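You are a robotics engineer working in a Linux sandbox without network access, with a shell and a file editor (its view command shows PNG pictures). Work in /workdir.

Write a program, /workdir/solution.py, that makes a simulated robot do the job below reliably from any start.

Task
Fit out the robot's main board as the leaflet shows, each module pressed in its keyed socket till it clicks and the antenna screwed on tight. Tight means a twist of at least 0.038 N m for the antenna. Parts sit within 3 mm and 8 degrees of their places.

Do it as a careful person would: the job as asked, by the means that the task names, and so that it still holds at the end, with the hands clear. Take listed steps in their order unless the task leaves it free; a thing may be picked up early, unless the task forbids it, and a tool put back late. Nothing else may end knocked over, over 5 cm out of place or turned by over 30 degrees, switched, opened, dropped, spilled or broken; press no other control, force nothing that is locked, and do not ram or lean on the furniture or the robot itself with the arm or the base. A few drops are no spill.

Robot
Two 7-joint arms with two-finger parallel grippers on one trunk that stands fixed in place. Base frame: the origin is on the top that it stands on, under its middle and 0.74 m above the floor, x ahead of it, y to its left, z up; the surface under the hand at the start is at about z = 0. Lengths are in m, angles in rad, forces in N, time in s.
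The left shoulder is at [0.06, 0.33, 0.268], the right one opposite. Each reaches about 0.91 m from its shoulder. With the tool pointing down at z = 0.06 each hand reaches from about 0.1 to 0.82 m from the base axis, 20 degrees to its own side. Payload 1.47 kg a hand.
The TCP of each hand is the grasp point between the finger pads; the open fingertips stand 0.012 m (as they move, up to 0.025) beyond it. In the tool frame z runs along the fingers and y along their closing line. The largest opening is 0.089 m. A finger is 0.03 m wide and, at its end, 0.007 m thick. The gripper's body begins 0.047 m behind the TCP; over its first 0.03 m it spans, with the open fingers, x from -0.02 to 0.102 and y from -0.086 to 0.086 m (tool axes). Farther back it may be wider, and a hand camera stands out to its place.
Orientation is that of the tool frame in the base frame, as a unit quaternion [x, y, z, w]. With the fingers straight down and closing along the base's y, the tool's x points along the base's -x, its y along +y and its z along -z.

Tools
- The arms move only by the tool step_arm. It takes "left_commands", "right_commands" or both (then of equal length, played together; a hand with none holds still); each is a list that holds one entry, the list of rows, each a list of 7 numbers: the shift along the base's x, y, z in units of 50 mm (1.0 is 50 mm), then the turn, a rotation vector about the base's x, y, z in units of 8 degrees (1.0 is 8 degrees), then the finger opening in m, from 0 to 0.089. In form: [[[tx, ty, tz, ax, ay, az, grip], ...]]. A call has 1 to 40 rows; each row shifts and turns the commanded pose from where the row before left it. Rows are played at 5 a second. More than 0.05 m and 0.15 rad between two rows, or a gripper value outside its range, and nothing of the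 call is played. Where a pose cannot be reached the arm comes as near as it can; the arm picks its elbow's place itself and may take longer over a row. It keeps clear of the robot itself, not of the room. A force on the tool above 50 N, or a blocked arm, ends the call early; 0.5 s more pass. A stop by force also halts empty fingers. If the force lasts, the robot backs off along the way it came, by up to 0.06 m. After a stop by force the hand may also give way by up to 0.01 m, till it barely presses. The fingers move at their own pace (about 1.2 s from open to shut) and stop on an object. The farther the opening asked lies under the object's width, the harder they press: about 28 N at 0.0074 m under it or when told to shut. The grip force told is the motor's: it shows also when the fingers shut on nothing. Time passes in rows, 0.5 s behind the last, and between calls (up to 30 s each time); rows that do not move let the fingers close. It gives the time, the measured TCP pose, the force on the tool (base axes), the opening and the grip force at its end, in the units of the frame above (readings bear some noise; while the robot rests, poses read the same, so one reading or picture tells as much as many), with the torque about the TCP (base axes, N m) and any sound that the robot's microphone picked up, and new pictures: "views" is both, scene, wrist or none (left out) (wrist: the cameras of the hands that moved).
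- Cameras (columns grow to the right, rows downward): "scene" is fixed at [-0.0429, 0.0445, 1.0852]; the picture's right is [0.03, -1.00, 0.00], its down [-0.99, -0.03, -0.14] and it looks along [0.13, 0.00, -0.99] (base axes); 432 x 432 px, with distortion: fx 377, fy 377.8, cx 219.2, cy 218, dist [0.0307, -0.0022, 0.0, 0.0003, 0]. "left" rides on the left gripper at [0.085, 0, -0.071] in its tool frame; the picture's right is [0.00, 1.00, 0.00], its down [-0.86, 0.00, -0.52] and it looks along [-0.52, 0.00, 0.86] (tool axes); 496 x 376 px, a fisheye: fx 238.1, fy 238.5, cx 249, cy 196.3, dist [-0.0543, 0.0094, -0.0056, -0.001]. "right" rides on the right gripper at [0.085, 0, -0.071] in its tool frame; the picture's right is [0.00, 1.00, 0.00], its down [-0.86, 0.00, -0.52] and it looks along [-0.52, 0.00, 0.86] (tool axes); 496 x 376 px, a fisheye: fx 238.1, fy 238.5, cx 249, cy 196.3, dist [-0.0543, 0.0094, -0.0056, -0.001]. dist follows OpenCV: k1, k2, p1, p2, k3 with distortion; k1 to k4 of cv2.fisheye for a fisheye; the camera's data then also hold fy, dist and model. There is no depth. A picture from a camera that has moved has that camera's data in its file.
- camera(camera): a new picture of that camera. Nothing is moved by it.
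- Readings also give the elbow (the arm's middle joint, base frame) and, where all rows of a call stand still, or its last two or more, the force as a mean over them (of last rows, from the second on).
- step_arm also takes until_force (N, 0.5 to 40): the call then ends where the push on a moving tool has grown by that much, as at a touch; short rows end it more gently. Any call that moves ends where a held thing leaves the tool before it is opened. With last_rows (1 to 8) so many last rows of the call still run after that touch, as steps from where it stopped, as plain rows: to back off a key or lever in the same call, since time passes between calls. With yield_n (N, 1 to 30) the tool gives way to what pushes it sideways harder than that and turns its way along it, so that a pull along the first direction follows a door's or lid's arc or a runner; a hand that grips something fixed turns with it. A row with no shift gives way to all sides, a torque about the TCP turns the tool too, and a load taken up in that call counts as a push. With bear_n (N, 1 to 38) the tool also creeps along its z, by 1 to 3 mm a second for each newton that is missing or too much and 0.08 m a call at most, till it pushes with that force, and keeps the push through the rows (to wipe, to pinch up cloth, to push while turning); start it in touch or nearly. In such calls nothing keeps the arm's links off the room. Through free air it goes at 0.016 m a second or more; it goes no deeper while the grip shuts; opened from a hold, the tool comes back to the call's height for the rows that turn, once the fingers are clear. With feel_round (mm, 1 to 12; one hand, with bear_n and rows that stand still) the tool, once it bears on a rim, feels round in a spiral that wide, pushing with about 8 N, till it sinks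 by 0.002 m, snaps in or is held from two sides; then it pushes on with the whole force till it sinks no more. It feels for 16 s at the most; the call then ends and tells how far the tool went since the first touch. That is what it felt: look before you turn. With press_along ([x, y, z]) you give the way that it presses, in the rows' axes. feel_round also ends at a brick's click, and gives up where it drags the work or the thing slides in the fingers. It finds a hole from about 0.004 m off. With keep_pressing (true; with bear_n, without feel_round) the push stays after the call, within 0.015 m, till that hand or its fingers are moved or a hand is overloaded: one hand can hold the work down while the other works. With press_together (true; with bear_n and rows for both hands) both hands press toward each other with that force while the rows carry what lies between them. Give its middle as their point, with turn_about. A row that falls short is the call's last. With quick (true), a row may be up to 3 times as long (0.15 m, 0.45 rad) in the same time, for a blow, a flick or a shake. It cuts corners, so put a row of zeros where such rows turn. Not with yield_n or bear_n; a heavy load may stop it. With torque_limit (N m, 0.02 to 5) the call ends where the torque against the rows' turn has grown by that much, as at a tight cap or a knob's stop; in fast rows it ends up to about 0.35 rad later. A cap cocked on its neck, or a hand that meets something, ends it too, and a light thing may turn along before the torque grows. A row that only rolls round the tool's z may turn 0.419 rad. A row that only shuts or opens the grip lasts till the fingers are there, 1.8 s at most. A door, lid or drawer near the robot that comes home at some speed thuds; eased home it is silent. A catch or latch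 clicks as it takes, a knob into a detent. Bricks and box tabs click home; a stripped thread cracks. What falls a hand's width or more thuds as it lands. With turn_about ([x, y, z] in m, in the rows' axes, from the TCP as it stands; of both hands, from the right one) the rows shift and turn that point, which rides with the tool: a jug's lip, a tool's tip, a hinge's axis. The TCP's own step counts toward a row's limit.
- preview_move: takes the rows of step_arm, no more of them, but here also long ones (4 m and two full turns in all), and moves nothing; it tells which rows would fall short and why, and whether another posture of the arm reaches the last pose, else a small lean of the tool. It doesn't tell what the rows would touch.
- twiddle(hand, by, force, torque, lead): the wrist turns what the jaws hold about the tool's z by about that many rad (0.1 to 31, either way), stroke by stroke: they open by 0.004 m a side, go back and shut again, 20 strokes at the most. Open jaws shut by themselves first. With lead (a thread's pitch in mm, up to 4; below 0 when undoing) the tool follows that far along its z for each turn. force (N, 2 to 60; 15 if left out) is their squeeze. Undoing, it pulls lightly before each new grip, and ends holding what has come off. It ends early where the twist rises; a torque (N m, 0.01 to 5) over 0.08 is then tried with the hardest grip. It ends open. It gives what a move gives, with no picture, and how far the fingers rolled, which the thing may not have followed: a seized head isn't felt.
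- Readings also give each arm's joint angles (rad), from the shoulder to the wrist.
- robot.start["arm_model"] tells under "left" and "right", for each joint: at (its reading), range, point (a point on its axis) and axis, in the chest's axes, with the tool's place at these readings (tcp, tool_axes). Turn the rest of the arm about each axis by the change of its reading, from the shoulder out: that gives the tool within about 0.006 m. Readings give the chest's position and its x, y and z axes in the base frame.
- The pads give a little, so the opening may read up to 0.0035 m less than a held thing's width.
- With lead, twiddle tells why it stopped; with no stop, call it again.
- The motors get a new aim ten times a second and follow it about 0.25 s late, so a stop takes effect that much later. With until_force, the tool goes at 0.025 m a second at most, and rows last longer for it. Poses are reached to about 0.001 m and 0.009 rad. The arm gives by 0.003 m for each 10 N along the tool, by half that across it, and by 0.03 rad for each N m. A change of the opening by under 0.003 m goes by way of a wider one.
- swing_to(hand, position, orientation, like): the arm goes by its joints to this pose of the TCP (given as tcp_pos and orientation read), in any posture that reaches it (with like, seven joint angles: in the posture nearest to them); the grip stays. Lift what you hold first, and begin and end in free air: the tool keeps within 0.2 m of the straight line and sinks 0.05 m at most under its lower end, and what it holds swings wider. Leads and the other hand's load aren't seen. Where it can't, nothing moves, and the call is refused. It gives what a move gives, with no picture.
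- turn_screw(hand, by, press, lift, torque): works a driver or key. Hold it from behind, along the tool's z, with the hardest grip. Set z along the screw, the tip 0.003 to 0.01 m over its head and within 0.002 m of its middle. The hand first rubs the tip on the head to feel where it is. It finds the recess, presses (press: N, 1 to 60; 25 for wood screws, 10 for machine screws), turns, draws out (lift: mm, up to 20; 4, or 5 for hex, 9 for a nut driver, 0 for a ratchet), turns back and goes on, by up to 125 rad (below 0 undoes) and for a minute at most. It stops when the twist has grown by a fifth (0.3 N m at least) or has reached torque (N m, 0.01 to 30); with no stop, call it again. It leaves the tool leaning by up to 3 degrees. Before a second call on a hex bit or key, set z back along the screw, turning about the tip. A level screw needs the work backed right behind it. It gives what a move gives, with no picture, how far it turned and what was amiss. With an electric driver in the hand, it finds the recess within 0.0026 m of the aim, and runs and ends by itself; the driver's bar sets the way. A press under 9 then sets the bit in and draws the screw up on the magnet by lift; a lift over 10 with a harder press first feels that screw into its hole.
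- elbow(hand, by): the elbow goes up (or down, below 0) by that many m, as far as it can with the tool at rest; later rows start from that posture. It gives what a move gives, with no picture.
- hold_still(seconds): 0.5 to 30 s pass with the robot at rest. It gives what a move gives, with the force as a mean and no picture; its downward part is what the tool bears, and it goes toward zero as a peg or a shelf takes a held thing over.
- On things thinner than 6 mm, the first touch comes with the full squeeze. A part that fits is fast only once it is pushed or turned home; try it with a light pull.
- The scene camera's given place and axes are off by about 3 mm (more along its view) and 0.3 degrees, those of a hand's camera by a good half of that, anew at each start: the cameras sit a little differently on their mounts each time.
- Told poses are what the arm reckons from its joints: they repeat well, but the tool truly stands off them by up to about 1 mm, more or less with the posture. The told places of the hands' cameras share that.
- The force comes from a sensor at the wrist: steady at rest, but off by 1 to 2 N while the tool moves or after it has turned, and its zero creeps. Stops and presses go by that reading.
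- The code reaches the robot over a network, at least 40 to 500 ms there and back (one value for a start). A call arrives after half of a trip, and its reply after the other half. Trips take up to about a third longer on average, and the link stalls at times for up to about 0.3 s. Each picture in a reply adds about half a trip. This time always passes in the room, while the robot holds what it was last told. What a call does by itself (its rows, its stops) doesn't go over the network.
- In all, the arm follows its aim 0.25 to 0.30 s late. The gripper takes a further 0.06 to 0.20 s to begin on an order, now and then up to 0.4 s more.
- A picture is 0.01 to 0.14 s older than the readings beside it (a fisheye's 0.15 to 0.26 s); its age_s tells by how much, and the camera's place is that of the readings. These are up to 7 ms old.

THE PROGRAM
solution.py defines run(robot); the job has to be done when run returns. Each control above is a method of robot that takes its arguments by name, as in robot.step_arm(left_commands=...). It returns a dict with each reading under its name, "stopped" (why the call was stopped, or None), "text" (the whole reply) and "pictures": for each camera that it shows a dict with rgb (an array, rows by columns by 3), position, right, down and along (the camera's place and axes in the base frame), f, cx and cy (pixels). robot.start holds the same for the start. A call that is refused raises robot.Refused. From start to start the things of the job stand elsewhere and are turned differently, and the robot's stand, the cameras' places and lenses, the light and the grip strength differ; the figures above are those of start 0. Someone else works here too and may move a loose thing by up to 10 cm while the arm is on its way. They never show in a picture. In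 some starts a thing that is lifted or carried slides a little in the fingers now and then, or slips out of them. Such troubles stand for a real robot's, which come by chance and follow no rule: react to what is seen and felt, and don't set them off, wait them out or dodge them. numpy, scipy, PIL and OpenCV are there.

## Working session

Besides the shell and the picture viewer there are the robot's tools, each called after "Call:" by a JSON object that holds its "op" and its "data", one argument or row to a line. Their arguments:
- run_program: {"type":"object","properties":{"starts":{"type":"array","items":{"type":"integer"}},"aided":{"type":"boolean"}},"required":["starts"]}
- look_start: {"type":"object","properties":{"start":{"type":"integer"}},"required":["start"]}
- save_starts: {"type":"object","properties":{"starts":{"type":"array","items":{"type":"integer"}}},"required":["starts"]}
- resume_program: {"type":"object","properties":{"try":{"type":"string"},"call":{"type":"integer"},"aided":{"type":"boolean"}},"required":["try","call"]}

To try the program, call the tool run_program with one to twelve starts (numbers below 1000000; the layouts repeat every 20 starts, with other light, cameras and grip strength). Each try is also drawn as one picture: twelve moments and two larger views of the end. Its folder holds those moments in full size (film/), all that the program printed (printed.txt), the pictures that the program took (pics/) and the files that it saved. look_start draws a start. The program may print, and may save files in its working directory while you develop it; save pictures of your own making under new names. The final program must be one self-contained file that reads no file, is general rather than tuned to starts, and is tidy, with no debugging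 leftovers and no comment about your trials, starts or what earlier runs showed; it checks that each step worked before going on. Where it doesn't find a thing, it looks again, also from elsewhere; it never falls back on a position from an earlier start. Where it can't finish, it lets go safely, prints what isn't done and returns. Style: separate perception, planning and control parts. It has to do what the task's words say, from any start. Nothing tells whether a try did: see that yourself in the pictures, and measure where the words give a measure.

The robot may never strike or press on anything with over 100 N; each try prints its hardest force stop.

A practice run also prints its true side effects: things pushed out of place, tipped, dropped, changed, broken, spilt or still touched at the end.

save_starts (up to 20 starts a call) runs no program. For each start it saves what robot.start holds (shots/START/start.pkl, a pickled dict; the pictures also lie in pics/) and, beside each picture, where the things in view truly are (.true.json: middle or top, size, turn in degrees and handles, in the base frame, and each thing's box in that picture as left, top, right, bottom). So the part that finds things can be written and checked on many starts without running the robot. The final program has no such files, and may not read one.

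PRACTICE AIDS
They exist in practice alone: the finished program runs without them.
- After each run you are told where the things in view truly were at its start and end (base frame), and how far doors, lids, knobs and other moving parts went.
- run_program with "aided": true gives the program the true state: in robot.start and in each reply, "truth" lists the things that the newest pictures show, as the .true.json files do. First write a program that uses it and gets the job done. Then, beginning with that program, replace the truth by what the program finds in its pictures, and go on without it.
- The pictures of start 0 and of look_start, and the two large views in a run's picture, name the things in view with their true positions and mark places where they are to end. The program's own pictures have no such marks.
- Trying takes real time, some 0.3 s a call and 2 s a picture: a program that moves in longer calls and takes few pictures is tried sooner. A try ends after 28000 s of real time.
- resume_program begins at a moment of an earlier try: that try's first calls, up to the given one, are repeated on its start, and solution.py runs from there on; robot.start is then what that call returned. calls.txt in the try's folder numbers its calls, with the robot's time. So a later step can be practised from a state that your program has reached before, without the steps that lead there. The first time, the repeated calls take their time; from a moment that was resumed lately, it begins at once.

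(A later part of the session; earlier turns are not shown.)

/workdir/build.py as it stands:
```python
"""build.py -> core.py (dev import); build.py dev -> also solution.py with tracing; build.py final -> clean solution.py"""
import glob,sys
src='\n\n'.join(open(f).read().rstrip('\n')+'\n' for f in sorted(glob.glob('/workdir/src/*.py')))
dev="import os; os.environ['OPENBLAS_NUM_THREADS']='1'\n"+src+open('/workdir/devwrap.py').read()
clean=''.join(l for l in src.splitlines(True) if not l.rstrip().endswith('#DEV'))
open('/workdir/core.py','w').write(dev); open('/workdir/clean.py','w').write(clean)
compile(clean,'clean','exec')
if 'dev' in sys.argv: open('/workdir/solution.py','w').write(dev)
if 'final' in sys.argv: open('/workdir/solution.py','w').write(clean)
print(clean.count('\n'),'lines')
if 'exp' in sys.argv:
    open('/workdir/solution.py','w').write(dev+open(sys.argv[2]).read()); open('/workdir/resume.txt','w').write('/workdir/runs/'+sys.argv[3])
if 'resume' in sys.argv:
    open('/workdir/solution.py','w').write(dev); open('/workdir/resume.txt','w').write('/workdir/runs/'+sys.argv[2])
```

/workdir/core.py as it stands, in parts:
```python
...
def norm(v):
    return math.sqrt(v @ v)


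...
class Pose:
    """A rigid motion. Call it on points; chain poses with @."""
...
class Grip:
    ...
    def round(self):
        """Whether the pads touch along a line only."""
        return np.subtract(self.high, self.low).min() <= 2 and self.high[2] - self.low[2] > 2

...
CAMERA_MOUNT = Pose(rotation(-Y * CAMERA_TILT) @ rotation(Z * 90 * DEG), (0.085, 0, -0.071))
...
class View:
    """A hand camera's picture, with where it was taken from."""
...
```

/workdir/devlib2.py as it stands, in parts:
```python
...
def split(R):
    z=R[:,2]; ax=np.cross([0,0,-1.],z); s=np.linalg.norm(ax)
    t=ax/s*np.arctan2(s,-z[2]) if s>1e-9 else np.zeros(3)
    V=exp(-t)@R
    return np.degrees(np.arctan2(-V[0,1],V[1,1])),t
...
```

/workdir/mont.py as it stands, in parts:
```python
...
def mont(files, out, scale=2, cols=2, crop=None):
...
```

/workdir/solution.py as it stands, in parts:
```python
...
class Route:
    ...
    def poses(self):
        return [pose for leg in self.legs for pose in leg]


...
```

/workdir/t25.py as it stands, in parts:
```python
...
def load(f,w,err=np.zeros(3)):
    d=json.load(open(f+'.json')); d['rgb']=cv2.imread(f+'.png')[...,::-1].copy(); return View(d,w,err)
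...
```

Call:
{"op": "run_program", "data": {
  "starts": [300,301,302,303,304,305,306,307,308,309],
  "aided": false
}}

```text
start 300: the program ran to its end; ended at 1032 s after 346 calls; force stops 0; side effects: none; picture: runs/050_start300/film.png
truly, at the start (base frame, m): gyro module middle [0.034, 0.186, 0.008], turned -126.0 degrees; processor board middle [0.23, -0.395, 0.013], turned -40.0 degrees; fuse middle [0.076, 0.093, 0.014], turned 81.0 degrees; fuse middle [0.418, 0.024, 0.014], turned -80.0 degrees; relay middle [0.119, -0.186, 0.014], turned -47.0 degrees; capacitor middle [0.411, -0.085, 0.023], turned -95.0 degrees; capacitor middle [0.12, -0.033, 0.023], turned -165.0 degrees; driver card middle [0.151, 0.139, 0.021], turned -119.0 degrees; driver card middle [0.289, 0.334, 0.025], turned 107.0 degrees; driver card middle [0.289, 0.123, 0.008], turned -90.0 degrees; driver card middle [0.381, 0.114, 0.021], turned 87.0 degrees; radio module middle [0.254, -0.116, 0.014], turned -44.0 degrees; antenna middle [0.252, -0.299, 0.038], turned -90.0 degrees; leaflet middle [0.548, 0.122, 0.133], turned -87.0 degrees
truly, at the end (base frame, m): processor board middle [0.284, 0.0, 0.04], turned -90.0 degrees; fuse middle [0.219, 0.037, 0.041], turned 90.0 degrees; fuse middle [0.219, 0.0, 0.04], turned 90.0 degrees; relay middle [0.222, -0.036, 0.041], turned -91.0 degrees; capacitor middle [0.344, -0.024, 0.05], turned -89.0 degrees; capacitor middle [0.344, 0.024, 0.05], turned -90.0 degrees; driver card middle [0.255, 0.063, 0.048], turned -89.0 degrees; driver card middle [0.306, -0.064, 0.048], turned -90.0 degrees; driver card middle [0.255, -0.064, 0.047], turned -90.0 degrees; driver card middle [0.305, 0.064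, 0.047], turned -90.0 degrees; radio module middle [0.292, 0.0, 0.06], turned -93.0 degrees; antenna middle [0.292, 0.0, 0.095], turned 151.0 degrees
The gyro module is in its place.
The processor board is in its place.
The relay is in its place.
The fuse is in its place.
The fuse is in its place.
The capacitor is in its place.
The capacitor is in its place.
The driver card is in its place.
The driver card is in its place.
The driver card is in its place.
The driver card is in its place.
The radio module is in its place.
The antenna is in its place.
The main board is fitted out.

start 301: the program ran to its end; ended at 1226 s after 426 calls; force stops 0; side effects: none; picture: runs/050_start301/film.png
truly, at the start (base frame, m): gyro module middle [0.291, -0.188, 0.012], turned -61.0 degrees; processor board middle [0.446, -0.181, 0.013], turned -140.0 degrees; fuse middle [0.428, 0.112, 0.004], turned 29.0 degrees; fuse middle [0.468, 0.285, 0.014], turned -42.0 degrees; relay middle [0.278, -0.436, 0.014], turned -101.0 degrees; capacitor middle [0.134, -0.166, 0.023], turned -178.0 degrees; capacitor middle [0.557, -0.229, 0.023], turned 63.0 degrees; driver card middle [0.228, 0.252, 0.006], turned -26.0 degrees; driver card middle [0.251, 0.176, 0.025], turned -13.0 degrees; driver card middle [0.359, 0.065, 0.021], turned -117.0 degrees; driver card middle [0.314, 0.07, 0.023], turned 17.0 degrees; radio module middle [0.202, -0.237, 0.011], turned -99.0 degrees; antenna middle [0.302, -0.349, 0.038], turned -90.0 degrees; leaflet middle [0.617, 0.039, 0.133], turned -85.0 degrees
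truly, at the end (base frame, m): processor board middle [0.334, -0.05, 0.04], turned -90.0 degrees; fuse middle [0.27, -0.014, 0.041], turned 89.0 degrees; fuse middle [0.27, -0.05, 0.04], turned 90.0 degrees; relay middle [0.272, -0.086, 0.041], turned -90.0 degrees; capacitor middle [0.394, -0.026, 0.05], turned -89.0 degrees; capacitor middle [0.394, -0.074, 0.05], turned -89.0 degrees; driver card middle [0.306, -0.114, 0.048], turned -90.0 degrees; driver card middle [0.356, -0.115, 0.048], turned -90.0 degrees; driver card middle [0.355, 0.014, 0.047], turned -89.0 degrees; driver card middle [0.305, 0.013, 0.048], turned -89.0 degrees; radio module middle [0.342, -0.05, 0.06], turned -93.0 degrees; antenna middle [0.342, -0.049, 0.095], turned -106.0 degrees
The gyro module is in its place.
The processor board is in its place.
The relay is in its place.
The fuse is in its place.
Setback: the fingers shut to 0 mm on the fuse, not as planned.
The fuse is in its place.
The capacitor is in its place.
The capacitor is in its place.
The driver card is in its place.
The driver card is in its place.
The driver card is in its place.
The driver card is in its place.
The radio module is in its place.
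The antenna is in its place.
The main board is fitted out.

start 302: the program ran to its end; ended at 1446 s after 491 calls; force stops 0; side effects: none; picture: runs/050_start302/film.png
truly, at the start (base frame, m): gyro module middle [0.016, 0.108, 0.008], turned 66.0 degrees; processor board middle [0.324, -0.277, 0.015], turned 178.0 degrees; fuse middle [0.109, 0.19, 0.004], turned -97.0 degrees; fuse middle [0.168, 0.112, 0.014], turned 154.0 degrees; relay middle [0.173, -0.406, 0.014], turned -113.0 degrees; capacitor middle [0.026, -0.248, 0.023], turned -25.0 degrees; capacitor middle [0.354, -0.128, 0.023], turned -73.0 degrees; driver card middle [0.228, 0.12, 0.011], turned 84.0 degrees; driver card middle [0.352, 0.355, 0.021], turned 170.0 degrees; driver card middle [0.084, 0.005, 0.021], turned 37.0 degrees; driver card middle [0.081, 0.166, 0.021], turned -136.0 degrees; radio module middle [0.218, -0.413, 0.013], turned -167.0 degrees; antenna middle [0.202, -0.299, 0.038], turned -90.0 degrees; leaflet middle [0.495, 0.014, 0.133], turned -91.0 degrees
truly, at the end (base frame, m): processor board middle [0.234, 0.0, 0.04], turned -90.0 degrees; fuse middle [0.17, 0.036, 0.041], turned 90.0 degrees; fuse middle [0.17, 0.0, 0.04], turned -90.0 degrees; relay middle [0.173, -0.036, 0.041], turned -90.0 degrees; capacitor middle [0.294, -0.024, 0.05], turned -89.0 degrees; capacitor middle [0.294, 0.024, 0.05], turned -89.0 degrees; driver card middle [0.205, 0.064, 0.047], turned -89.0 degrees; driver card middle [0.254, -0.063, 0.048], turned -90.0 degrees; driver card middle [0.205, -0.064, 0.047], turned -90.0 degrees; driver card middle [0.256, 0.064, 0.048], turned -90.0 degrees; radio module middle [0.242, 0.0, 0.06], turned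 -93.0 degrees; antenna middle [0.242, -0.001, 0.094], turned -119.0 degrees
The gyro module is in its place.
The processor board is in its place.
The relay is in its place.
Setback: the fuse has slid in the fingers.
Setback: the fuse has slid in the fingers.
The fuse is in its place.
The fuse is in its place.
The capacitor is in its place.
Setback: the right arm was stopped on its way (out of reach).
The capacitor is in its place.
Setback: the driver card does not go into its socket.
The driver card is in its place.
The driver card is in its place.
The driver card is in its place.
The driver card is in its place.
The radio module is in its place.
The antenna is in its place.
The main board is fitted out.

start 303: the program ran to its end; ended at 1209 s after 390 calls; force stops 0; side effects: none; picture: runs/050_start303/film.png
truly, at the start (base frame, m): gyro module middle [0.209, -0.117, 0.008], turned 124.0 degrees; processor board middle [0.214, -0.438, 0.013], turned 107.0 degrees; fuse middle [0.366, 0.06, 0.007], turned 179.0 degrees; fuse middle [0.47, 0.118, 0.014], turned 94.0 degrees; relay middle [0.21, -0.248, 0.014], turned 33.0 degrees; capacitor middle [0.319, 0.069, 0.023], turned 135.0 degrees; capacitor middle [0.476, -0.245, 0.023], turned 142.0 degrees; driver card middle [0.079, 0.149, 0.021], turned -86.0 degrees; driver card middle [0.441, 0.301, 0.021], turned 111.0 degrees; driver card middle [0.45, 0.238, 0.021], turned 146.0 degrees; driver card middle [0.161, 0.042, 0.021], turned -147.0 degrees; radio module middle [0.161, -0.037, 0.013], turned -175.0 degrees; antenna middle [0.302, -0.349, 0.038], turned -90.0 degrees; leaflet middle [0.627, 0.016, 0.133], turned -86.0 degrees
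truly, at the end (base frame, m): processor board middle [0.334, -0.05, 0.04], turned -90.0 degrees; fuse middle [0.27, -0.014, 0.04], turned 89.0 degrees; fuse middle [0.27, -0.05, 0.041], turned -90.0 degrees; relay middle [0.272, -0.086, 0.041], turned -90.0 degrees; capacitor middle [0.394, -0.026, 0.05], turned -88.0 degrees; capacitor middle [0.394, -0.074, 0.05], turned -89.0 degrees; driver card middle [0.305, 0.013, 0.048], turned -90.0 degrees; driver card middle [0.356, -0.114, 0.048], turned -91.0 degrees; driver card middle [0.305, -0.114, 0.048], turned -90.0 degrees; driver card middle [0.355, 0.013, 0.048], turned -90.0 degrees; radio module middle [0.342, -0.05, 0.06], turned -93.0 degrees; antenna middle [0.342, -0.05, 0.094], turned -120.0 degrees
The gyro module is in its place.
The processor board is in its place.
The relay is in its place.
Setback: the fuse has slid in the fingers.
The fuse is in its place.
Setback: the fuse does not go into its socket.
Setback: the fuse has slid in the fingers.
The fuse is in its place.
The capacitor is in its place.
The capacitor is in its place.
The driver card is in its place.
The driver card is in its place.
The driver card is in its place.
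The driver card is in its place.
The radio module is in its place.
The antenna is in its place.
The main board is fitted out.

start 304: the program ran to its end; ended at 1017 s after 361 calls; force stops 0; side effects: none; picture: runs/050_start304/film.png
truly, at the start (base frame, m): gyro module middle [0.22, 0.033, 0.008], turned 40.0 degrees; processor board middle [0.312, -0.673, 0.013], turned 126.0 degrees; fuse middle [0.384, -0.132, 0.004], turned 9.0 degrees; relay middle [0.162, -0.239, 0.014], turned 78.0 degrees; capacitor middle [0.37, -0.369, 0.023], turned 52.0 degrees; capacitor middle [0.125, -0.584, 0.023], turned -85.0 degrees; driver card middle [0.226, -0.04, 0.021], turned 81.0 degrees; driver card middle [0.477, -0.068, 0.021], turned 44.0 degrees; driver card middle [0.541, 0.013, 0.021], turned 12.0 degrees; driver card middle [0.142, -0.182, 0.021], turned -150.0 degrees; radio module middle [0.187, -0.358, 0.013], turned -94.0 degrees; antenna middle [0.302, -0.549, 0.038], turned -90.0 degrees; leaflet middle [0.628, -0.266, 0.133], turned -85.0 degrees
truly, at the end (base frame, m): processor board middle [0.334, -0.25, 0.04], turned -90.0 degrees; fuse middle [0.27, -0.249, 0.041], turned 91.0 degrees; fuse middle [0.27, -0.214, 0.041], turned -88.0 degrees; relay middle [0.272, -0.286, 0.041], turned -90.0 degrees; capacitor middle [0.394, -0.226, 0.05], turned -89.0 degrees; capacitor middle [0.394, -0.274, 0.05], turned -88.0 degrees; driver card middle [0.305, -0.314, 0.047], turned -90.0 degrees; driver card middle [0.305, -0.186, 0.047], turned -90.0 degrees; driver card middle [0.355, -0.313, 0.047], turned -90.0 degrees; driver card middle [0.355, -0.186, 0.047], turned -90.0 degrees; radio module middle [0.342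, -0.25, 0.06], turned -92.0 degrees; antenna middle [0.342, -0.25, 0.095], turned 32.0 degrees
The gyro module is in its place.
The processor board is in its place.
The relay is in its place.
The fuse is in its place.
The fuse is in its place.
The capacitor is in its place.
The capacitor is in its place.
The driver card is in its place.
The driver card is in its place.
The driver card is in its place.
The driver card is in its place.
The radio module is in its place.
The antenna is in its place.
The main board is fitted out.

start 305: the program ran to its end; ended at 1001 s after 313 calls; force stops 0; side effects: none; picture: runs/050_start305/film.png
truly, at the start (base frame, m): gyro module middle [0.227, -0.169, 0.008], turned -62.0 degrees; processor board middle [0.17, -0.36, 0.013], turned 67.0 degrees; fuse middle [0.124, 0.196, 0.014], turned -70.0 degrees; fuse middle [0.408, 0.182, 0.014], turned -12.0 degrees; relay middle [0.425, -0.243, 0.014], turned 64.0 degrees; capacitor middle [0.299, -0.449, 0.023], turned 101.0 degrees; capacitor middle [0.238, -0.489, 0.023], turned -70.0 degrees; driver card middle [0.411, 0.282, 0.021], turned -97.0 degrees; driver card middle [0.091, -0.003, 0.021], turned 45.0 degrees; driver card middle [0.275, 0.077, 0.021], turned 94.0 degrees; driver card middle [0.324, 0.331, 0.021], turned -58.0 degrees; radio module middle [0.36, -0.467, 0.013], turned 94.0 degrees; antenna middle [0.252, -0.349, 0.038], turned -90.0 degrees; leaflet middle [0.569, 0.016, 0.133], turned -85.0 degrees
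truly, at the end (base frame, m): processor board middle [0.284, -0.05, 0.04], turned -90.0 degrees; fuse middle [0.22, -0.05, 0.04], turned 90.0 degrees; fuse middle [0.22, -0.014, 0.04], turned -90.0 degrees; relay middle [0.222, -0.086, 0.041], turned -89.0 degrees; capacitor middle [0.344, -0.026, 0.05], turned -88.0 degrees; capacitor middle [0.344, -0.074, 0.05], turned -89.0 degrees; driver card middle [0.255, -0.114, 0.047], turned -90.0 degrees; driver card middle [0.304, -0.114, 0.048], turned -89.0 degrees; driver card middle [0.305, 0.013, 0.048], turned -90.0 degrees; driver card middle [0.254, 0.014, 0.048], turned -90.0 degrees; radio module middle [0.292, -0.05, 0.06], turned -93.0 degrees; antenna middle [0.292, -0.05, 0.095], turned -175.0 degrees
The gyro module is in its place.
The processor board is in its place.
The relay is in its place.
The fuse is in its place.
The fuse is in its place.
The capacitor is in its place.
The capacitor is in its place.
The driver card is in its place.
The driver card is in its place.
The driver card is in its place.
The driver card is in its place.
The radio module is in its place.
The antenna is in its place.
The main board is fitted out.

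start 306: the program ran to its end; ended at 1002 s after 328 calls; force stops 0; side effects: none; picture: runs/050_start306/film.png
truly, at the start (base frame, m): gyro module middle [0.5, 0.219, 0.008], turned 159.0 degrees; processor board middle [0.164, -0.257, 0.013], turned -126.0 degrees; fuse middle [0.43, 0.214, 0.004], turned 92.0 degrees; fuse middle [0.481, 0.302, 0.014], turned -21.0 degrees; relay middle [0.479, -0.184, 0.014], turned -171.0 degrees; capacitor middle [0.195, -0.003, 0.012], turned 56.0 degrees; capacitor middle [0.283, -0.435, 0.023], turned 94.0 degrees; driver card middle [0.144, 0.203, 0.021], turned 137.0 degrees; driver card middle [0.163, 0.294, 0.021], turned -87.0 degrees; driver card middle [0.218, 0.102, 0.021], turned 157.0 degrees; driver card middle [0.205, 0.245, 0.021], turned 20.0 degrees; radio module middle [0.462, -0.096, 0.013], turned 115.0 degrees; antenna middle [0.302, -0.349, 0.038], turned -90.0 degrees; leaflet middle [0.634, -0.051, 0.133], turned -95.0 degrees
truly, at the end (base frame, m): processor board middle [0.334, -0.05, 0.04], turned -90.0 degrees; fuse middle [0.27, -0.014, 0.041], turned 90.0 degrees; fuse middle [0.27, -0.05, 0.04], turned -90.0 degrees; relay middle [0.272, -0.086, 0.041], turned -91.0 degrees; capacitor middle [0.394, -0.074, 0.05], turned -89.0 degrees; capacitor middle [0.394, -0.026, 0.05], turned -89.0 degrees; driver card middle [0.355, -0.115, 0.047], turned -90.0 degrees; driver card middle [0.305, -0.114, 0.047], turned -90.0 degrees; driver card middle [0.355, 0.014, 0.047], turned -90.0 degrees; driver card middle [0.304, 0.014, 0.048], turned -91.0 degrees; radio module middle [0.342, -0.05, 0.06], turned -93.0 degrees; antenna middle [0.342, -0.05, 0.095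], turned 26.0 degrees
The gyro module is in its place.
The processor board is in its place.
The relay is in its place.
The fuse is in its place.
The fuse is in its place.
The capacitor is in its place.
The capacitor is in its place.
The driver card is in its place.
The driver card is in its place.
The driver card is in its place.
The driver card is in its place.
The radio module is in its place.
The antenna is in its place.
The main board is fitted out.

start 307: the program ran to its end; ended at 1153 s after 409 calls; force stops 0; side effects: none; picture: runs/050_start307/film.png
truly, at the start (base frame, m): gyro module middle [0.186, 0.08, 0.008], turned -141.0 degrees; processor board middle [0.342, -0.474, 0.013], turned -76.0 degrees; fuse middle [0.23, 0.32, 0.014], turned -12.0 degrees; fuse middle [0.311, 0.058, 0.014], turned -171.0 degrees; relay middle [0.431, -0.265, 0.011], turned -92.0 degrees; capacitor middle [0.179, -0.126, 0.023], turned 56.0 degrees; capacitor middle [0.464, -0.103, 0.023], turned 165.0 degrees; driver card middle [0.089, 0.132, 0.021], turned 49.0 degrees; driver card middle [0.434, 0.217, 0.006], turned -177.0 degrees; driver card middle [0.457, 0.327, 0.021], turned -113.0 degrees; driver card middle [0.462, 0.193, 0.021], turned 122.0 degrees; radio module middle [0.336, -0.163, 0.011], turned 73.0 degrees; antenna middle [0.302, -0.349, 0.038], turned -90.0 degrees; leaflet middle [0.61, 0.019, 0.133], turned -90.0 degrees
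truly, at the end (base frame, m): processor board middle [0.334, -0.05, 0.04], turned -90.0 degrees; fuse middle [0.27, -0.014, 0.041], turned -90.0 degrees; fuse middle [0.27, -0.049, 0.041], turned 90.0 degrees; relay middle [0.272, -0.086, 0.041], turned -90.0 degrees; capacitor middle [0.394, -0.026, 0.05], turned -93.0 degrees; capacitor middle [0.394, -0.074, 0.05], turned -90.0 degrees; driver card middle [0.355, -0.114, 0.047], turned -90.0 degrees; driver card middle [0.305, -0.113, 0.048], turned -90.0 degrees; driver card middle [0.305, 0.014, 0.047], turned -90.0 degrees; driver card middle [0.355, 0.014, 0.047], turned -90.0 degrees; radio module middle [0.342, -0.05, 0.06], turned -92.0 degrees; antenna middle [0.342, -0.05, 0.094], turned -146.0 degrees
The gyro module is in its place.
Setback: the processor board has slipped out of the fingers.
The processor board is in its place.
The relay is in its place.
The fuse is in its place.
Setback: the fuse has slipped out of the fingers.
The fuse is in its place.
The capacitor is in its place.
The capacitor is in its place.
The driver card is in its place.
The driver card is in its place.
The driver card is in its place.
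The driver card is in its place.
The radio module is in its place.
The antenna is in its place.
The main board is fitted out.

start 308: the program ran to its end; ended at 3412 s after 1486 calls; force stops 0; side effects: none; picture: runs/050_start308/film.png
truly, at the start (base frame, m): gyro module middle [0.175, 0.147, 0.008], turned 36.0 degrees; processor board middle [0.447, -0.2, 0.013], turned 92.0 degrees; fuse middle [0.308, 0.381, 0.018], turned 4.0 degrees; fuse middle [0.182, 0.062, 0.014], turned -166.0 degrees; relay middle [0.156, -0.245, 0.014], turned 30.0 degrees; capacitor middle [0.17, -0.051, 0.023], turned -65.0 degrees; capacitor middle [0.576, -0.203, 0.023], turned -65.0 degrees; driver card middle [0.241, 0.313, 0.023], turned -98.0 degrees; driver card middle [0.427, 0.19, 0.021], turned 178.0 degrees; driver card middle [0.435, 0.317, 0.006], turned 46.0 degrees; driver card middle [0.427, 0.367, 0.008], turned 0.0 degrees; radio module middle [0.106, -0.158, 0.013], turned 77.0 degrees; antenna middle [0.302, -0.249, 0.038], turned -90.0 degrees; leaflet middle [0.6, 0.115, 0.133], turned -79.0 degrees
truly, at the end (base frame, m): processor board middle [0.334, 0.05, 0.04], turned -90.0 degrees; fuse middle [0.27, 0.086, 0.04], turned -90.0 degrees; fuse middle [0.27, 0.05, 0.04], turned -90.0 degrees; relay middle [0.272, 0.014, 0.041], turned -90.0 degrees; capacitor middle [0.394, 0.074, 0.05], turned -89.0 degrees; capacitor middle [0.394, 0.026, 0.05], turned -89.0 degrees; driver card middle [0.305, 0.116, 0.048], turned -90.0 degrees; driver card middle [0.355, 0.114, 0.047], turned -90.0 degrees; driver card middle [0.355, -0.013, 0.048], turned -90.0 degrees; driver card middle [0.306, -0.013, 0.048], turned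 -90.0 degrees; radio module middle [0.342, 0.05, 0.06], turned -92.0 degrees; antenna middle [0.343, 0.05, 0.095], turned 69.0 degrees
The gyro module is in its place.
The processor board is in its place.
The relay is in its place.
The fuse is in its place.
The fuse is in its place.
The capacitor is in its place.
The capacitor is in its place.
The driver card is in its place.
The driver card is in its place.
The driver card is in its place.
The driver card is in its place.
The radio module is in its place.
Setback: the antenna has slipped out of the fingers.
Setback: there is no way to take hold of the antenna.
Setback: there is no way to take hold of the antenna.
Setback: there is no way to take hold of the antenna.
The antenna is in its place.
The main board is fitted out.

start 309: the program ran to its end; ended at 865 s after 285 calls; force stops 0; side effects: none; picture: runs/050_start309/film.png
truly, at the start (base frame, m): gyro module middle [0.393, -0.079, 0.008], turned 95.0 degrees; processor board middle [0.504, -0.228, 0.013], turned 95.0 degrees; fuse middle [0.091, 0.189, 0.014], turned -119.0 degrees; fuse middle [0.461, 0.206, 0.014], turned -135.0 degrees; relay middle [0.253, -0.098, 0.018], turned -95.0 degrees; capacitor middle [0.164, -0.107, 0.023], turned -83.0 degrees; capacitor middle [0.183, 0.034, 0.023], turned -39.0 degrees; driver card middle [0.523, 0.341, 0.021], turned 15.0 degrees; driver card middle [0.467, 0.098, 0.021], turned -172.0 degrees; driver card middle [0.195, 0.126, 0.021], turned 102.0 degrees; driver card middle [0.129, 0.139, 0.021], turned 35.0 degrees; radio module middle [0.479, -0.026, 0.013], turned -85.0 degrees; antenna middle [0.302, -0.249, 0.038], turned -90.0 degrees; leaflet middle [0.636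, 0.063, 0.133], turned -98.0 degrees
truly, at the end (base frame, m): processor board middle [0.334, 0.05, 0.04], turned -90.0 degrees; fuse middle [0.27, 0.05, 0.04], turned -90.0 degrees; fuse middle [0.27, 0.086, 0.04], turned -90.0 degrees; relay middle [0.272, 0.014, 0.041], turned -90.0 degrees; capacitor middle [0.394, 0.074, 0.05], turned -88.0 degrees; capacitor middle [0.394, 0.026, 0.05], turned -89.0 degrees; driver card middle [0.305, -0.014, 0.047], turned -90.0 degrees; driver card middle [0.355, -0.013, 0.048], turned -90.0 degrees; driver card middle [0.354, 0.114, 0.048], turned -90.0 degrees; driver card middle [0.305, 0.114, 0.048], turned -90.0 degrees; radio module middle [0.342, 0.05, 0.06], turned -90.0 degrees; antenna middle [0.342, 0.05, 0.094], turned -72.0 degrees
The gyro module is in its place.
The processor board is in its place.
The relay is in its place.
The fuse is in its place.
The fuse is in its place.
The capacitor is in its place.
The capacitor is in its place.
The driver card is in its place.
The driver card is in its place.
The driver card is in its place.
The driver card is in its place.
The radio module is in its place.
The antenna is in its place.
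The main board is fitted out.
```

```bash
cd /workdir; cmp solution.py final_v3.py && echo same
ls runs/050_start308 runs/050_start308/film; cat mont.py; for s in 300 301 302 303 304 305 306 307 308 309; do echo $s twiddles $(grep -c twiddle runs/050_start$s/calls.txt) pics $(ls runs/050_start$s/pics/*.png | wc -l); done; tail -12 runs/050_start300/calls.txt
```

```text
same
runs/050_start308:
calls.txt
film
film.png
pics
printed.txt
solution.py

runs/050_start308/film:
00_0s.png
01_51s.png
02_177s.png
03_283s.png
04_445s.png
05_858s.png
06_1059s.png
07_1480s.png
08_1825s.png
09_2242s.png
10_3081s.png
11_3412s.png
import cv2, numpy as np, sys
def mont(files, out, scale=2, cols=2, crop=None):
    ims=[]
    for f in files:
        im=cv2.imread(f) if isinstance(f,str) else f
        if crop: im=im[crop[1]:crop[3],crop[0]:crop[2]]
        ims.append(cv2.resize(im,None,fx=scale,fy=scale,interpolation=cv2.INTER_CUBIC) if scale!=1 else im)
    h=max(i.shape[0] for i in ims); w=max(i.shape[1] for i in ims)
    ims=[cv2.copyMakeBorder(i,0,h-i.shape[0],0,w-i.shape[1],cv2.BORDER_CONSTANT) for i in ims]
    while len(ims)%cols: ims.append(np.zeros_like(ims[0]))
    cv2.imwrite(out,np.vstack([np.hstack(ims[i:i+cols]) for i in range(0,len(ims),cols)]))
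if __name__=='__main__':
    mont(sys.argv[4:],sys.argv[1],float(sys.argv[2]),int(sys.argv[3]))
300 twiddles 4 pics 142
301 twiddles 4 pics 169
302 twiddles 4 pics 182
303 twiddles 5 pics 157
304 twiddles 4 pics 137
305 twiddles 5 pics 133
306 twiddles 4 pics 136
307 twiddles 5 pics 180
308 twiddles 4 pics 674
309 twiddles 4 pics 112
335 912.2 s step_arm
336 916.8 s step_arm
337 945.6 s twiddle
338 973.5 s twiddle
339 1007.8 s twiddle
340 1020.1 s twiddle
341 1021.4 s step_arm
342 1022.5 s step_arm
343 1024.7 s step_arm
344 1025.4 s preview_move
345 1029.8 s step_arm
346 1031.7 s swing_to
```

View /workdir/runs/050_start308/film.png

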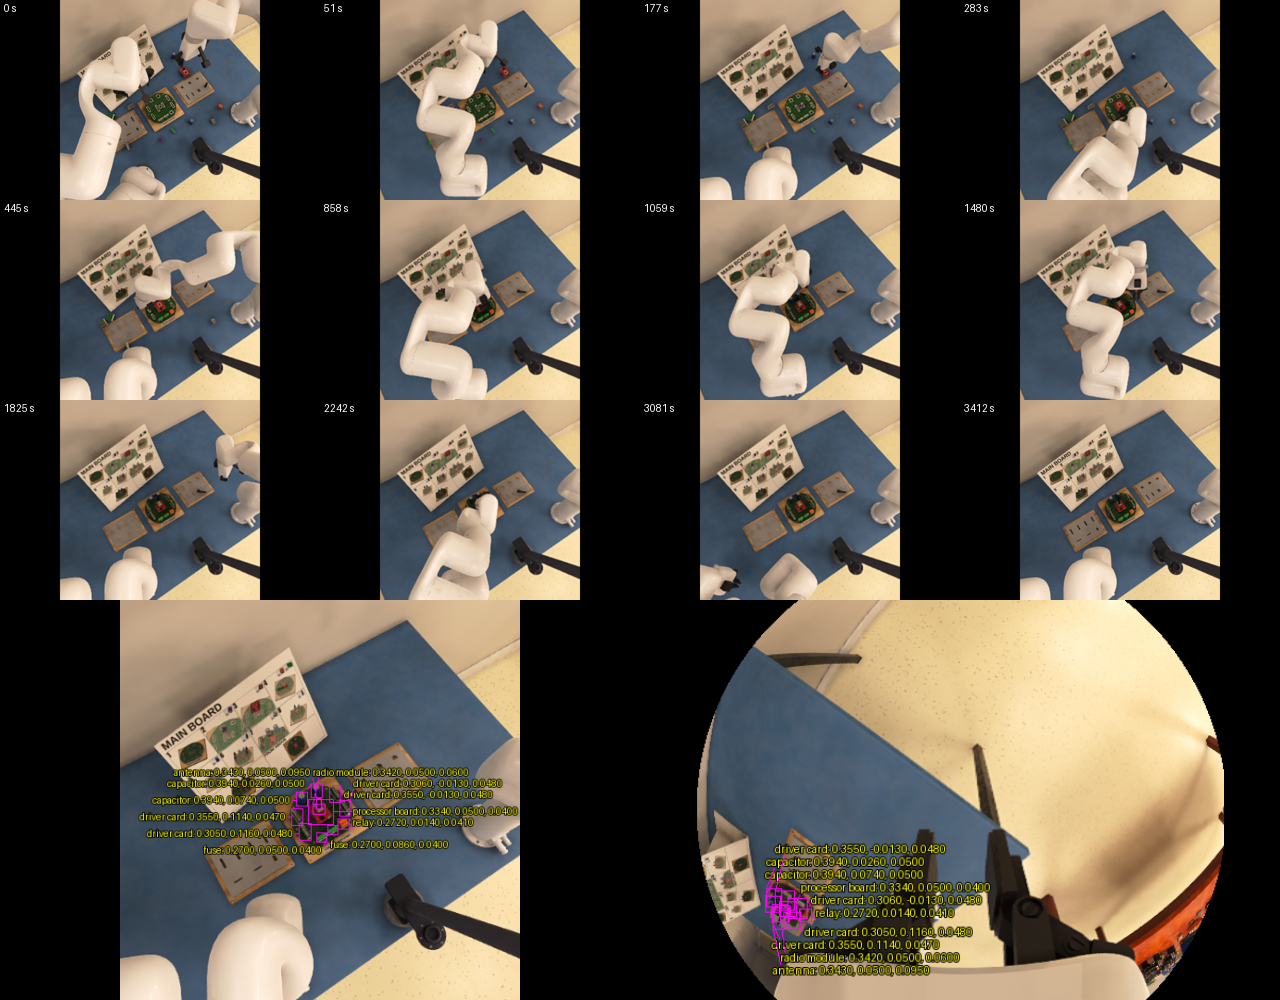

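```bash
cd /workdir; python3 - <<'E'
import cv2
from mont import mont
fs=['04_445s','05_858s','07_1480s','08_1825s','10_3081s','11_3412s']
ims=[cv2.imread(f'runs/050_start308/film/{f}.png') for f in fs]; print(ims[0].shape)
h,w=ims[0].shape[:2]
mont([i[int(.3*h):int(.7*h),int(.38*w):int(.82*w)] for i in ims],'v/a.png',2.2,3)
E
cat > t40.py <<'E'
import json,glob,cv2,numpy as np,sys
from mont import mont
from core import *
seats={300:(.284,0),301:(.334,-.05),302:(.234,0),303:(.334,-.05),304:(.334,-.25),305:(.284,-.05),306:(.334,-.05),307:(.334,-.05),308:(.334,.05),309:(.334,.05)}
A=[];B=[]
for s,(x,y) in seats.items():
    fs=sorted([f for f in glob.glob(f'runs/050_start{s}/pics/*.json') if 'scene' not in f and 'true' not in f],key=lambda f:int(f.split('/')[-1].split('_')[0]))
    rows=[]
    for f in fs:
        j=json.load(open(f)); p=np.array(j['position']); R=np.array([j['right'],j['down'],j['along']])
        tcp=(Pose(R.T,p)@CAMERA_MOUNT.inverse).p
        rows.append((f,tcp,p,R,j))
    def crop(r,spot,half):
        f,tcp,p,R,j=r; l=R@(np.array(spot)-p); th=math.atan2(norm(l[:2]),l[2]); u=l[:2]/norm(l[:2])*th*j['f']+(j['cx'],j['cy'])
        im=cv2.imread(f.replace('.json','.png')); im=cv2.getRectSubPix(im,(2*half,2*half),tuple(map(float,u))); im=cv2.resize(im,(280,280),interpolation=cv2.INTER_CUBIC)
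        cv2.putText(im,str(s),(4,18),0,.6,(0,255,255),2); return im
    over=[i for i,r in enumerate(rows) if norm(r[1][:2]-(x,y))<.04 and r[1][2]<.11]
    # gyro: picture after release = second picture over the seat
    A.append(crop(rows[over[1]],(x,y,.04),50)); B.append(crop(rows[-1],(x,y,.05),130))
mont(A+B,'v/b.png',1,5)
E
python3 t40.py
```

```text
(400, 640, 3)
```

View /workdir/v/a.png

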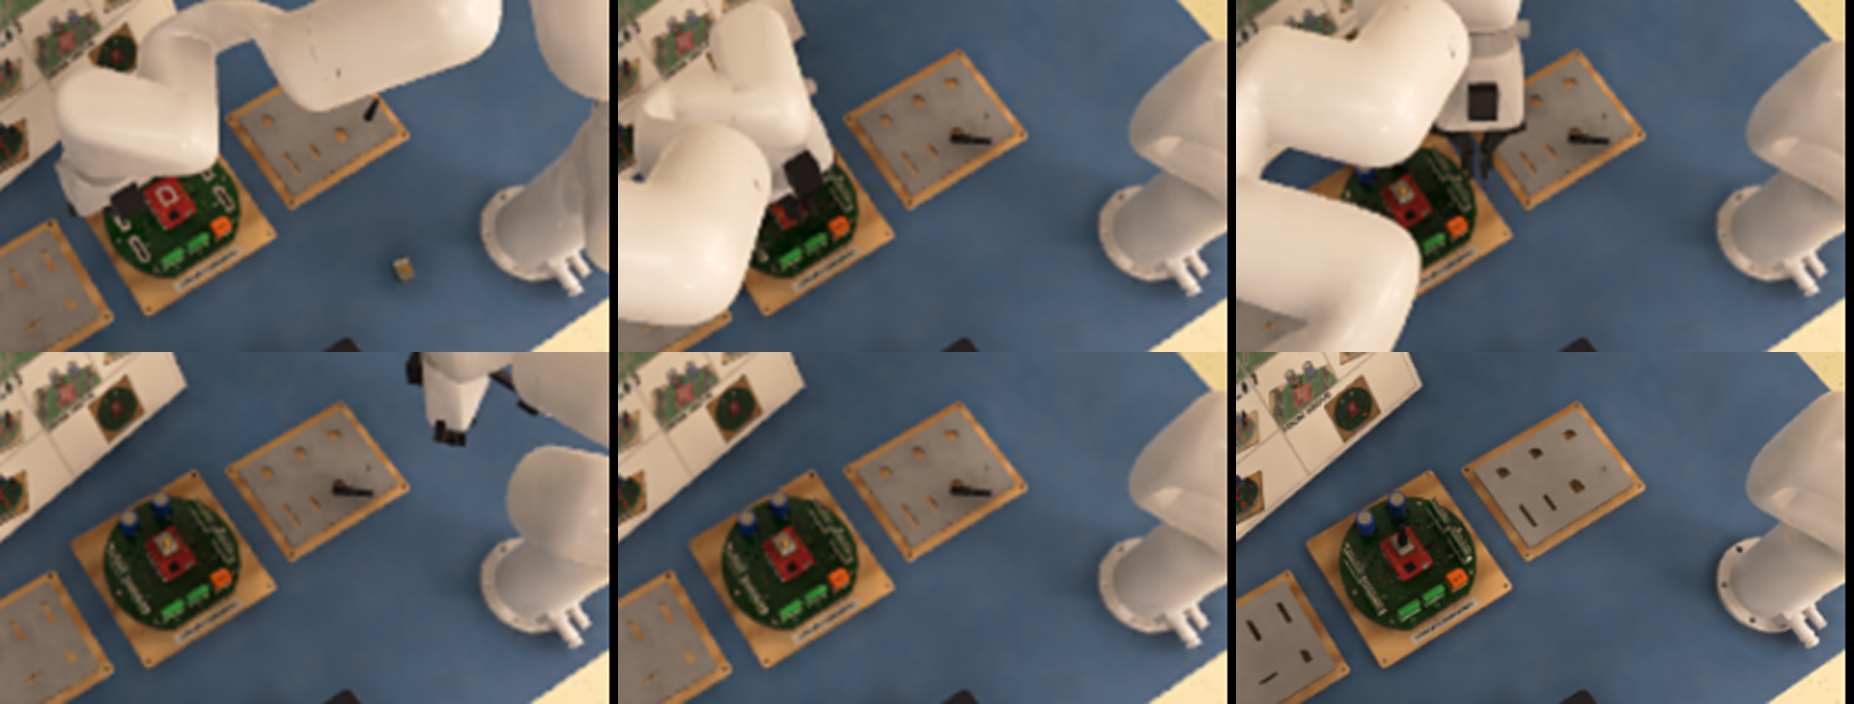

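View /workdir/v/b.png

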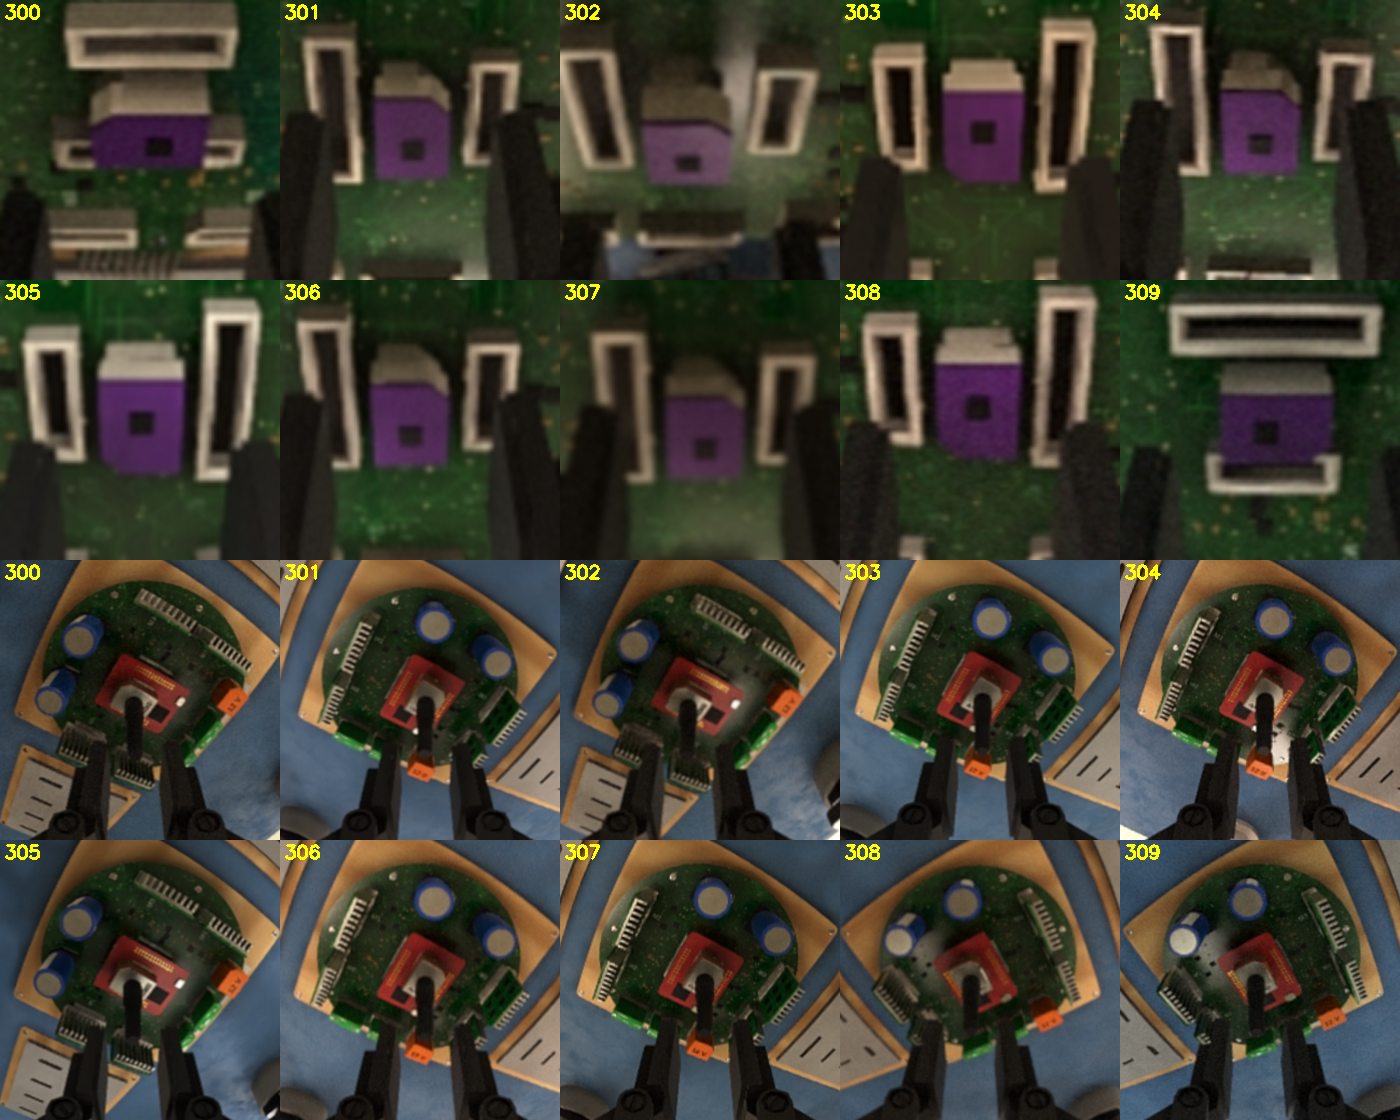

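```bash
cd /workdir; python3 build.py; cat > t41.py <<'E'
import json,glob
from core import *
from PIL import Image
def load(run):
    fs=sorted([f for f in glob.glob(f'runs/{run}/pics/*.json') if 'scene' not in f and 'true' not in f],key=lambda f:int(f.split('/')[-1].split('_')[0]))
    return [(f,json.load(open(f))) for f in fs]
def view(f,j,opening,err=np.zeros(3)):
    return View({**j,'rgb':np.array(Image.open(f.replace('.json','.png')).convert('RGB'))},opening,err)
if __name__=='__main__':
    L=load('050_start308'); print(L[5][1].keys())
    for i,(f,j) in enumerate(L):
        if 120<i<200 or i>655:
            p=np.array(j['position']); a=np.array(j['along']); R=np.array([j['right'],j['down'],j['along']])
            print(i,f.split('/')[-1][:-5],(Pose(R.T,p)@CAMERA_MOUNT.inverse).p.round(2),(p-a*(p[2]-.02)/a[2]).round(2)[:2],end=' | ' if i%2 else '\n')
E
python3 t41.py; ls runs/048_start228/ck_* | tail -4
```

```text
2963 lines
dict_keys(['position', 'right', 'down', 'along', 'f', 'cx', 'cy', 'fy', 'dist', 'model', 'age_s'])
121 342_left [ 0.1  -0.16  0.04] [ 0.07 -0.15] | 122 344_left [ 0.1  -0.16  0.06] [ 0.09 -0.15]
123 346_left [0.34 0.05 0.11] [0.34 0.05] | 124 351_left [0.34 0.05 0.11] [0.34 0.05]
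125 353_left [ 0.23 -0.21  0.09] [ 0.23 -0.21] | 126 355_left [ 0.3  -0.17  0.08] [ 0.29 -0.16]
127 357_left [ 0.3  -0.25  0.1 ] [ 0.29 -0.25] | 128 358_left [ 0.3  -0.25  0.04] [ 0.33 -0.24]
129 360_left [ 0.3  -0.25  0.1 ] [ 0.3  -0.25] | 130 362_left [ 0.32 -0.1   0.13] [ 0.3  -0.08]
131 364_left [ 0.31 -0.09  0.14] [ 0.28 -0.07] | 132 366_left [0.21 0.01 0.09] [0.23 0.01]
133 369_left [ 0.38 -0.06  0.13] [ 0.24 -0.14] | 134 371_left [ 0.21 -0.2   0.09] [ 0.21 -0.2 ]
135 373_left [ 0.31 -0.19  0.09] [ 0.24 -0.23] | 136 375_left [ 0.21 -0.18  0.07] [ 0.21 -0.19]
137 377_left [ 0.45 -0.06  0.09] [ 0.45 -0.06] | 138 379_left [0.49 0.04 0.07] [0.5  0.03]
139 381_left [0.32 0.01 0.11] [0.26 0.12] | 140 383_left [0.43 0.13 0.07] [0.43 0.12]
141 386_left [0.45 0.04 0.09] [0.46 0.06] | 142 388_left [0.34 0.11 0.12] [0.28 0.07]
143 390_left [0.31 0.02 0.12] [ 0.25 -0.01] | 144 392_left [0.31 0.04 0.13] [0.18 0.12]
145 394_left [0.33 0.03 0.13] [ 0.19 -0.05] | 146 396_left [0.35 0.04 0.14] [0.32 0.03]
147 398_left [ 0.29 -0.04  0.13] [ 0.22 -0.  ] | 148 400_left [0.32 0.16 0.13] [0.18 0.07]
149 402_left [0.31 0.05 0.12] [0.24 0.05] | 150 405_left [0.29 0.13 0.12] [0.23 0.1 ]
151 407_left [ 0.33 -0.06  0.1 ] [ 0.33 -0.06] | 152 409_left [0.31 0.1  0.12] [0.25 0.07]
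153 411_left [0.3  0.21 0.06] [0.3  0.19] | 154 413_left [0.42 0.13 0.09] [0.42 0.13]
155 415_left [ 0.33 -0.21  0.09] [ 0.32 -0.21] | 156 417_left [ 0.4  -0.18  0.07] [ 0.39 -0.19]
157 419_left [ 0.3  -0.19  0.09] [ 0.32 -0.16] | 158 421_left [0.32 0.22 0.09] [0.32 0.22]
159 423_left [0.34 0.22 0.07] [0.33 0.22] | 160 427_left [0.26 0.19 0.07] [0.25 0.19]
161 430_left [0.32 0.09 0.11] [0.29 0.14] | 162 432_left [0.4  0.17 0.07] [0.39 0.16]
163 434_left [0.47 0.09 0.07] [0.47 0.1 ] | 164 436_left [ 0.45 -0.26  0.12] [ 0.46 -0.28]
165 438_left [ 0.29 -0.31  0.13] [ 0.3  -0.32] | 166 440_left [ 0.24 -0.25  0.13] [ 0.23 -0.23]
167 442_left [ 0.18 -0.11  0.13] [ 0.17 -0.09] | 168 444_left [ 0.3  -0.09  0.16] [ 0.28 -0.05]
169 446_left [ 0.5  -0.11  0.16] [ 0.48 -0.07] | 170 448_left [0.47 0.   0.12] [0.6  0.07]
171 450_left [0.17 0.06 0.16] [0.21 0.06] | 172 452_left [0.29 0.18 0.13] [0.31 0.19]
173 454_left [0.36 0.32 0.16] [0.38 0.36] | 174 457_left [0.47 0.34 0.15] [0.47 0.38]
175 460_left [0.5  0.53 0.16] [0.48 0.57] | 176 462_left [0.34 0.49 0.15] [0.32 0.52]
177 464_left [0.11 0.62 0.13] [0.09 0.64] | 178 466_left [ 0.38 -0.09  0.07] [ 0.37 -0.09]
179 468_left [ 0.32 -0.1   0.1 ] [ 0.41 -0.1 ] | 180 471_left [ 0.25 -0.    0.11] [ 0.2 -0.1]
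181 473_left [ 0.31 -0.11  0.06] [ 0.33 -0.09] | 182 476_left [ 0.39 -0.11  0.07] [ 0.38 -0.11]
183 481_left [ 0.3  -0.08  0.1 ] [ 0.23 -0.04] | 184 483_left [0.3  0.   0.12] [0.24 0.04]
185 485_left [0.27 0.01 0.11] [0.27 0.13] | 186 487_left [ 0.43 -0.05  0.1 ] [0.47 0.03]
187 489_left [ 0.34 -0.12  0.09] [ 0.34 -0.12] | 188 491_left [ 0.29 -0.19  0.09] [ 0.35 -0.23]
189 493_left [ 0.38 -0.14  0.06] [ 0.36 -0.14] | 190 495_left [0.46 0.05 0.07] [0.45 0.04]
191 497_left [0.37 0.06 0.15] [ 0.27 -0.1 ] | 192 499_left [ 0.44 -0.02  0.07] [ 0.44 -0.01]
193 502_left [ 0.37 -0.    0.12] [ 0.37 -0.07] | 194 504_left [0.35 0.07 0.12] [0.23 0.14]
195 506_left [0.3  0.06 0.11] [0.25 0.03] | 196 508_left [0.32 0.05 0.12] [0.18 0.05]
197 510_left [ 0.39 -0.    0.14] [0.3  0.16] | 198 513_left [0.31 0.09 0.11] [0.26 0.12]
199 515_left [0.29 0.08 0.11] [0.19 0.02] | 656 1516_left [ 0.17 -0.17  0.07] [ 0.18 -0.17]
657 1518_left [ 0.17 -0.17  0.05] [ 0.19 -0.18] | 658 1519_left [ 0.17 -0.17  0.03] [ 0.22 -0.2 ]
659 1522_left [ 0.17 -0.17  0.05] [ 0.19 -0.18] | 660 1524_left [ 0.18 -0.16  0.09] [ 0.11 -0.16]
661 1527_left [ 0.18 -0.16  0.09] [ 0.1  -0.16] | 662 1529_left [ 0.2  -0.16  0.07] [ 0.19 -0.16]
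663 1532_left [ 0.23 -0.11  0.05] [ 0.23 -0.13] | 664 1534_left [ 0.16 -0.16  0.09] [ 0.16 -0.16]
665 1535_left [ 0.16 -0.16  0.03] [ 0.19 -0.14] | 666 1537_left [ 0.16 -0.16  0.09] [ 0.16 -0.16]
667 1539_left [0.34 0.05 0.15] [0.36 0.08] | 668 1541_left [0.34 0.05 0.1 ] [0.34 0.06]
669 1546_left [0.34 0.05 0.16] [0.36 0.09] | 670 1548_left [0.34 0.05 0.16] [0.31 0.07]
671 1549_left [0.34 0.05 0.1 ] [0.34 0.05] | 672 1556_left [0.34 0.05 0.15] [0.31 0.07]
runs/048_start228/ck_0422.pkl
runs/048_start228/ck_0428.pkl
runs/048_start228/ck_0433.pkl
runs/048_start228/ck_0442.pkl
```

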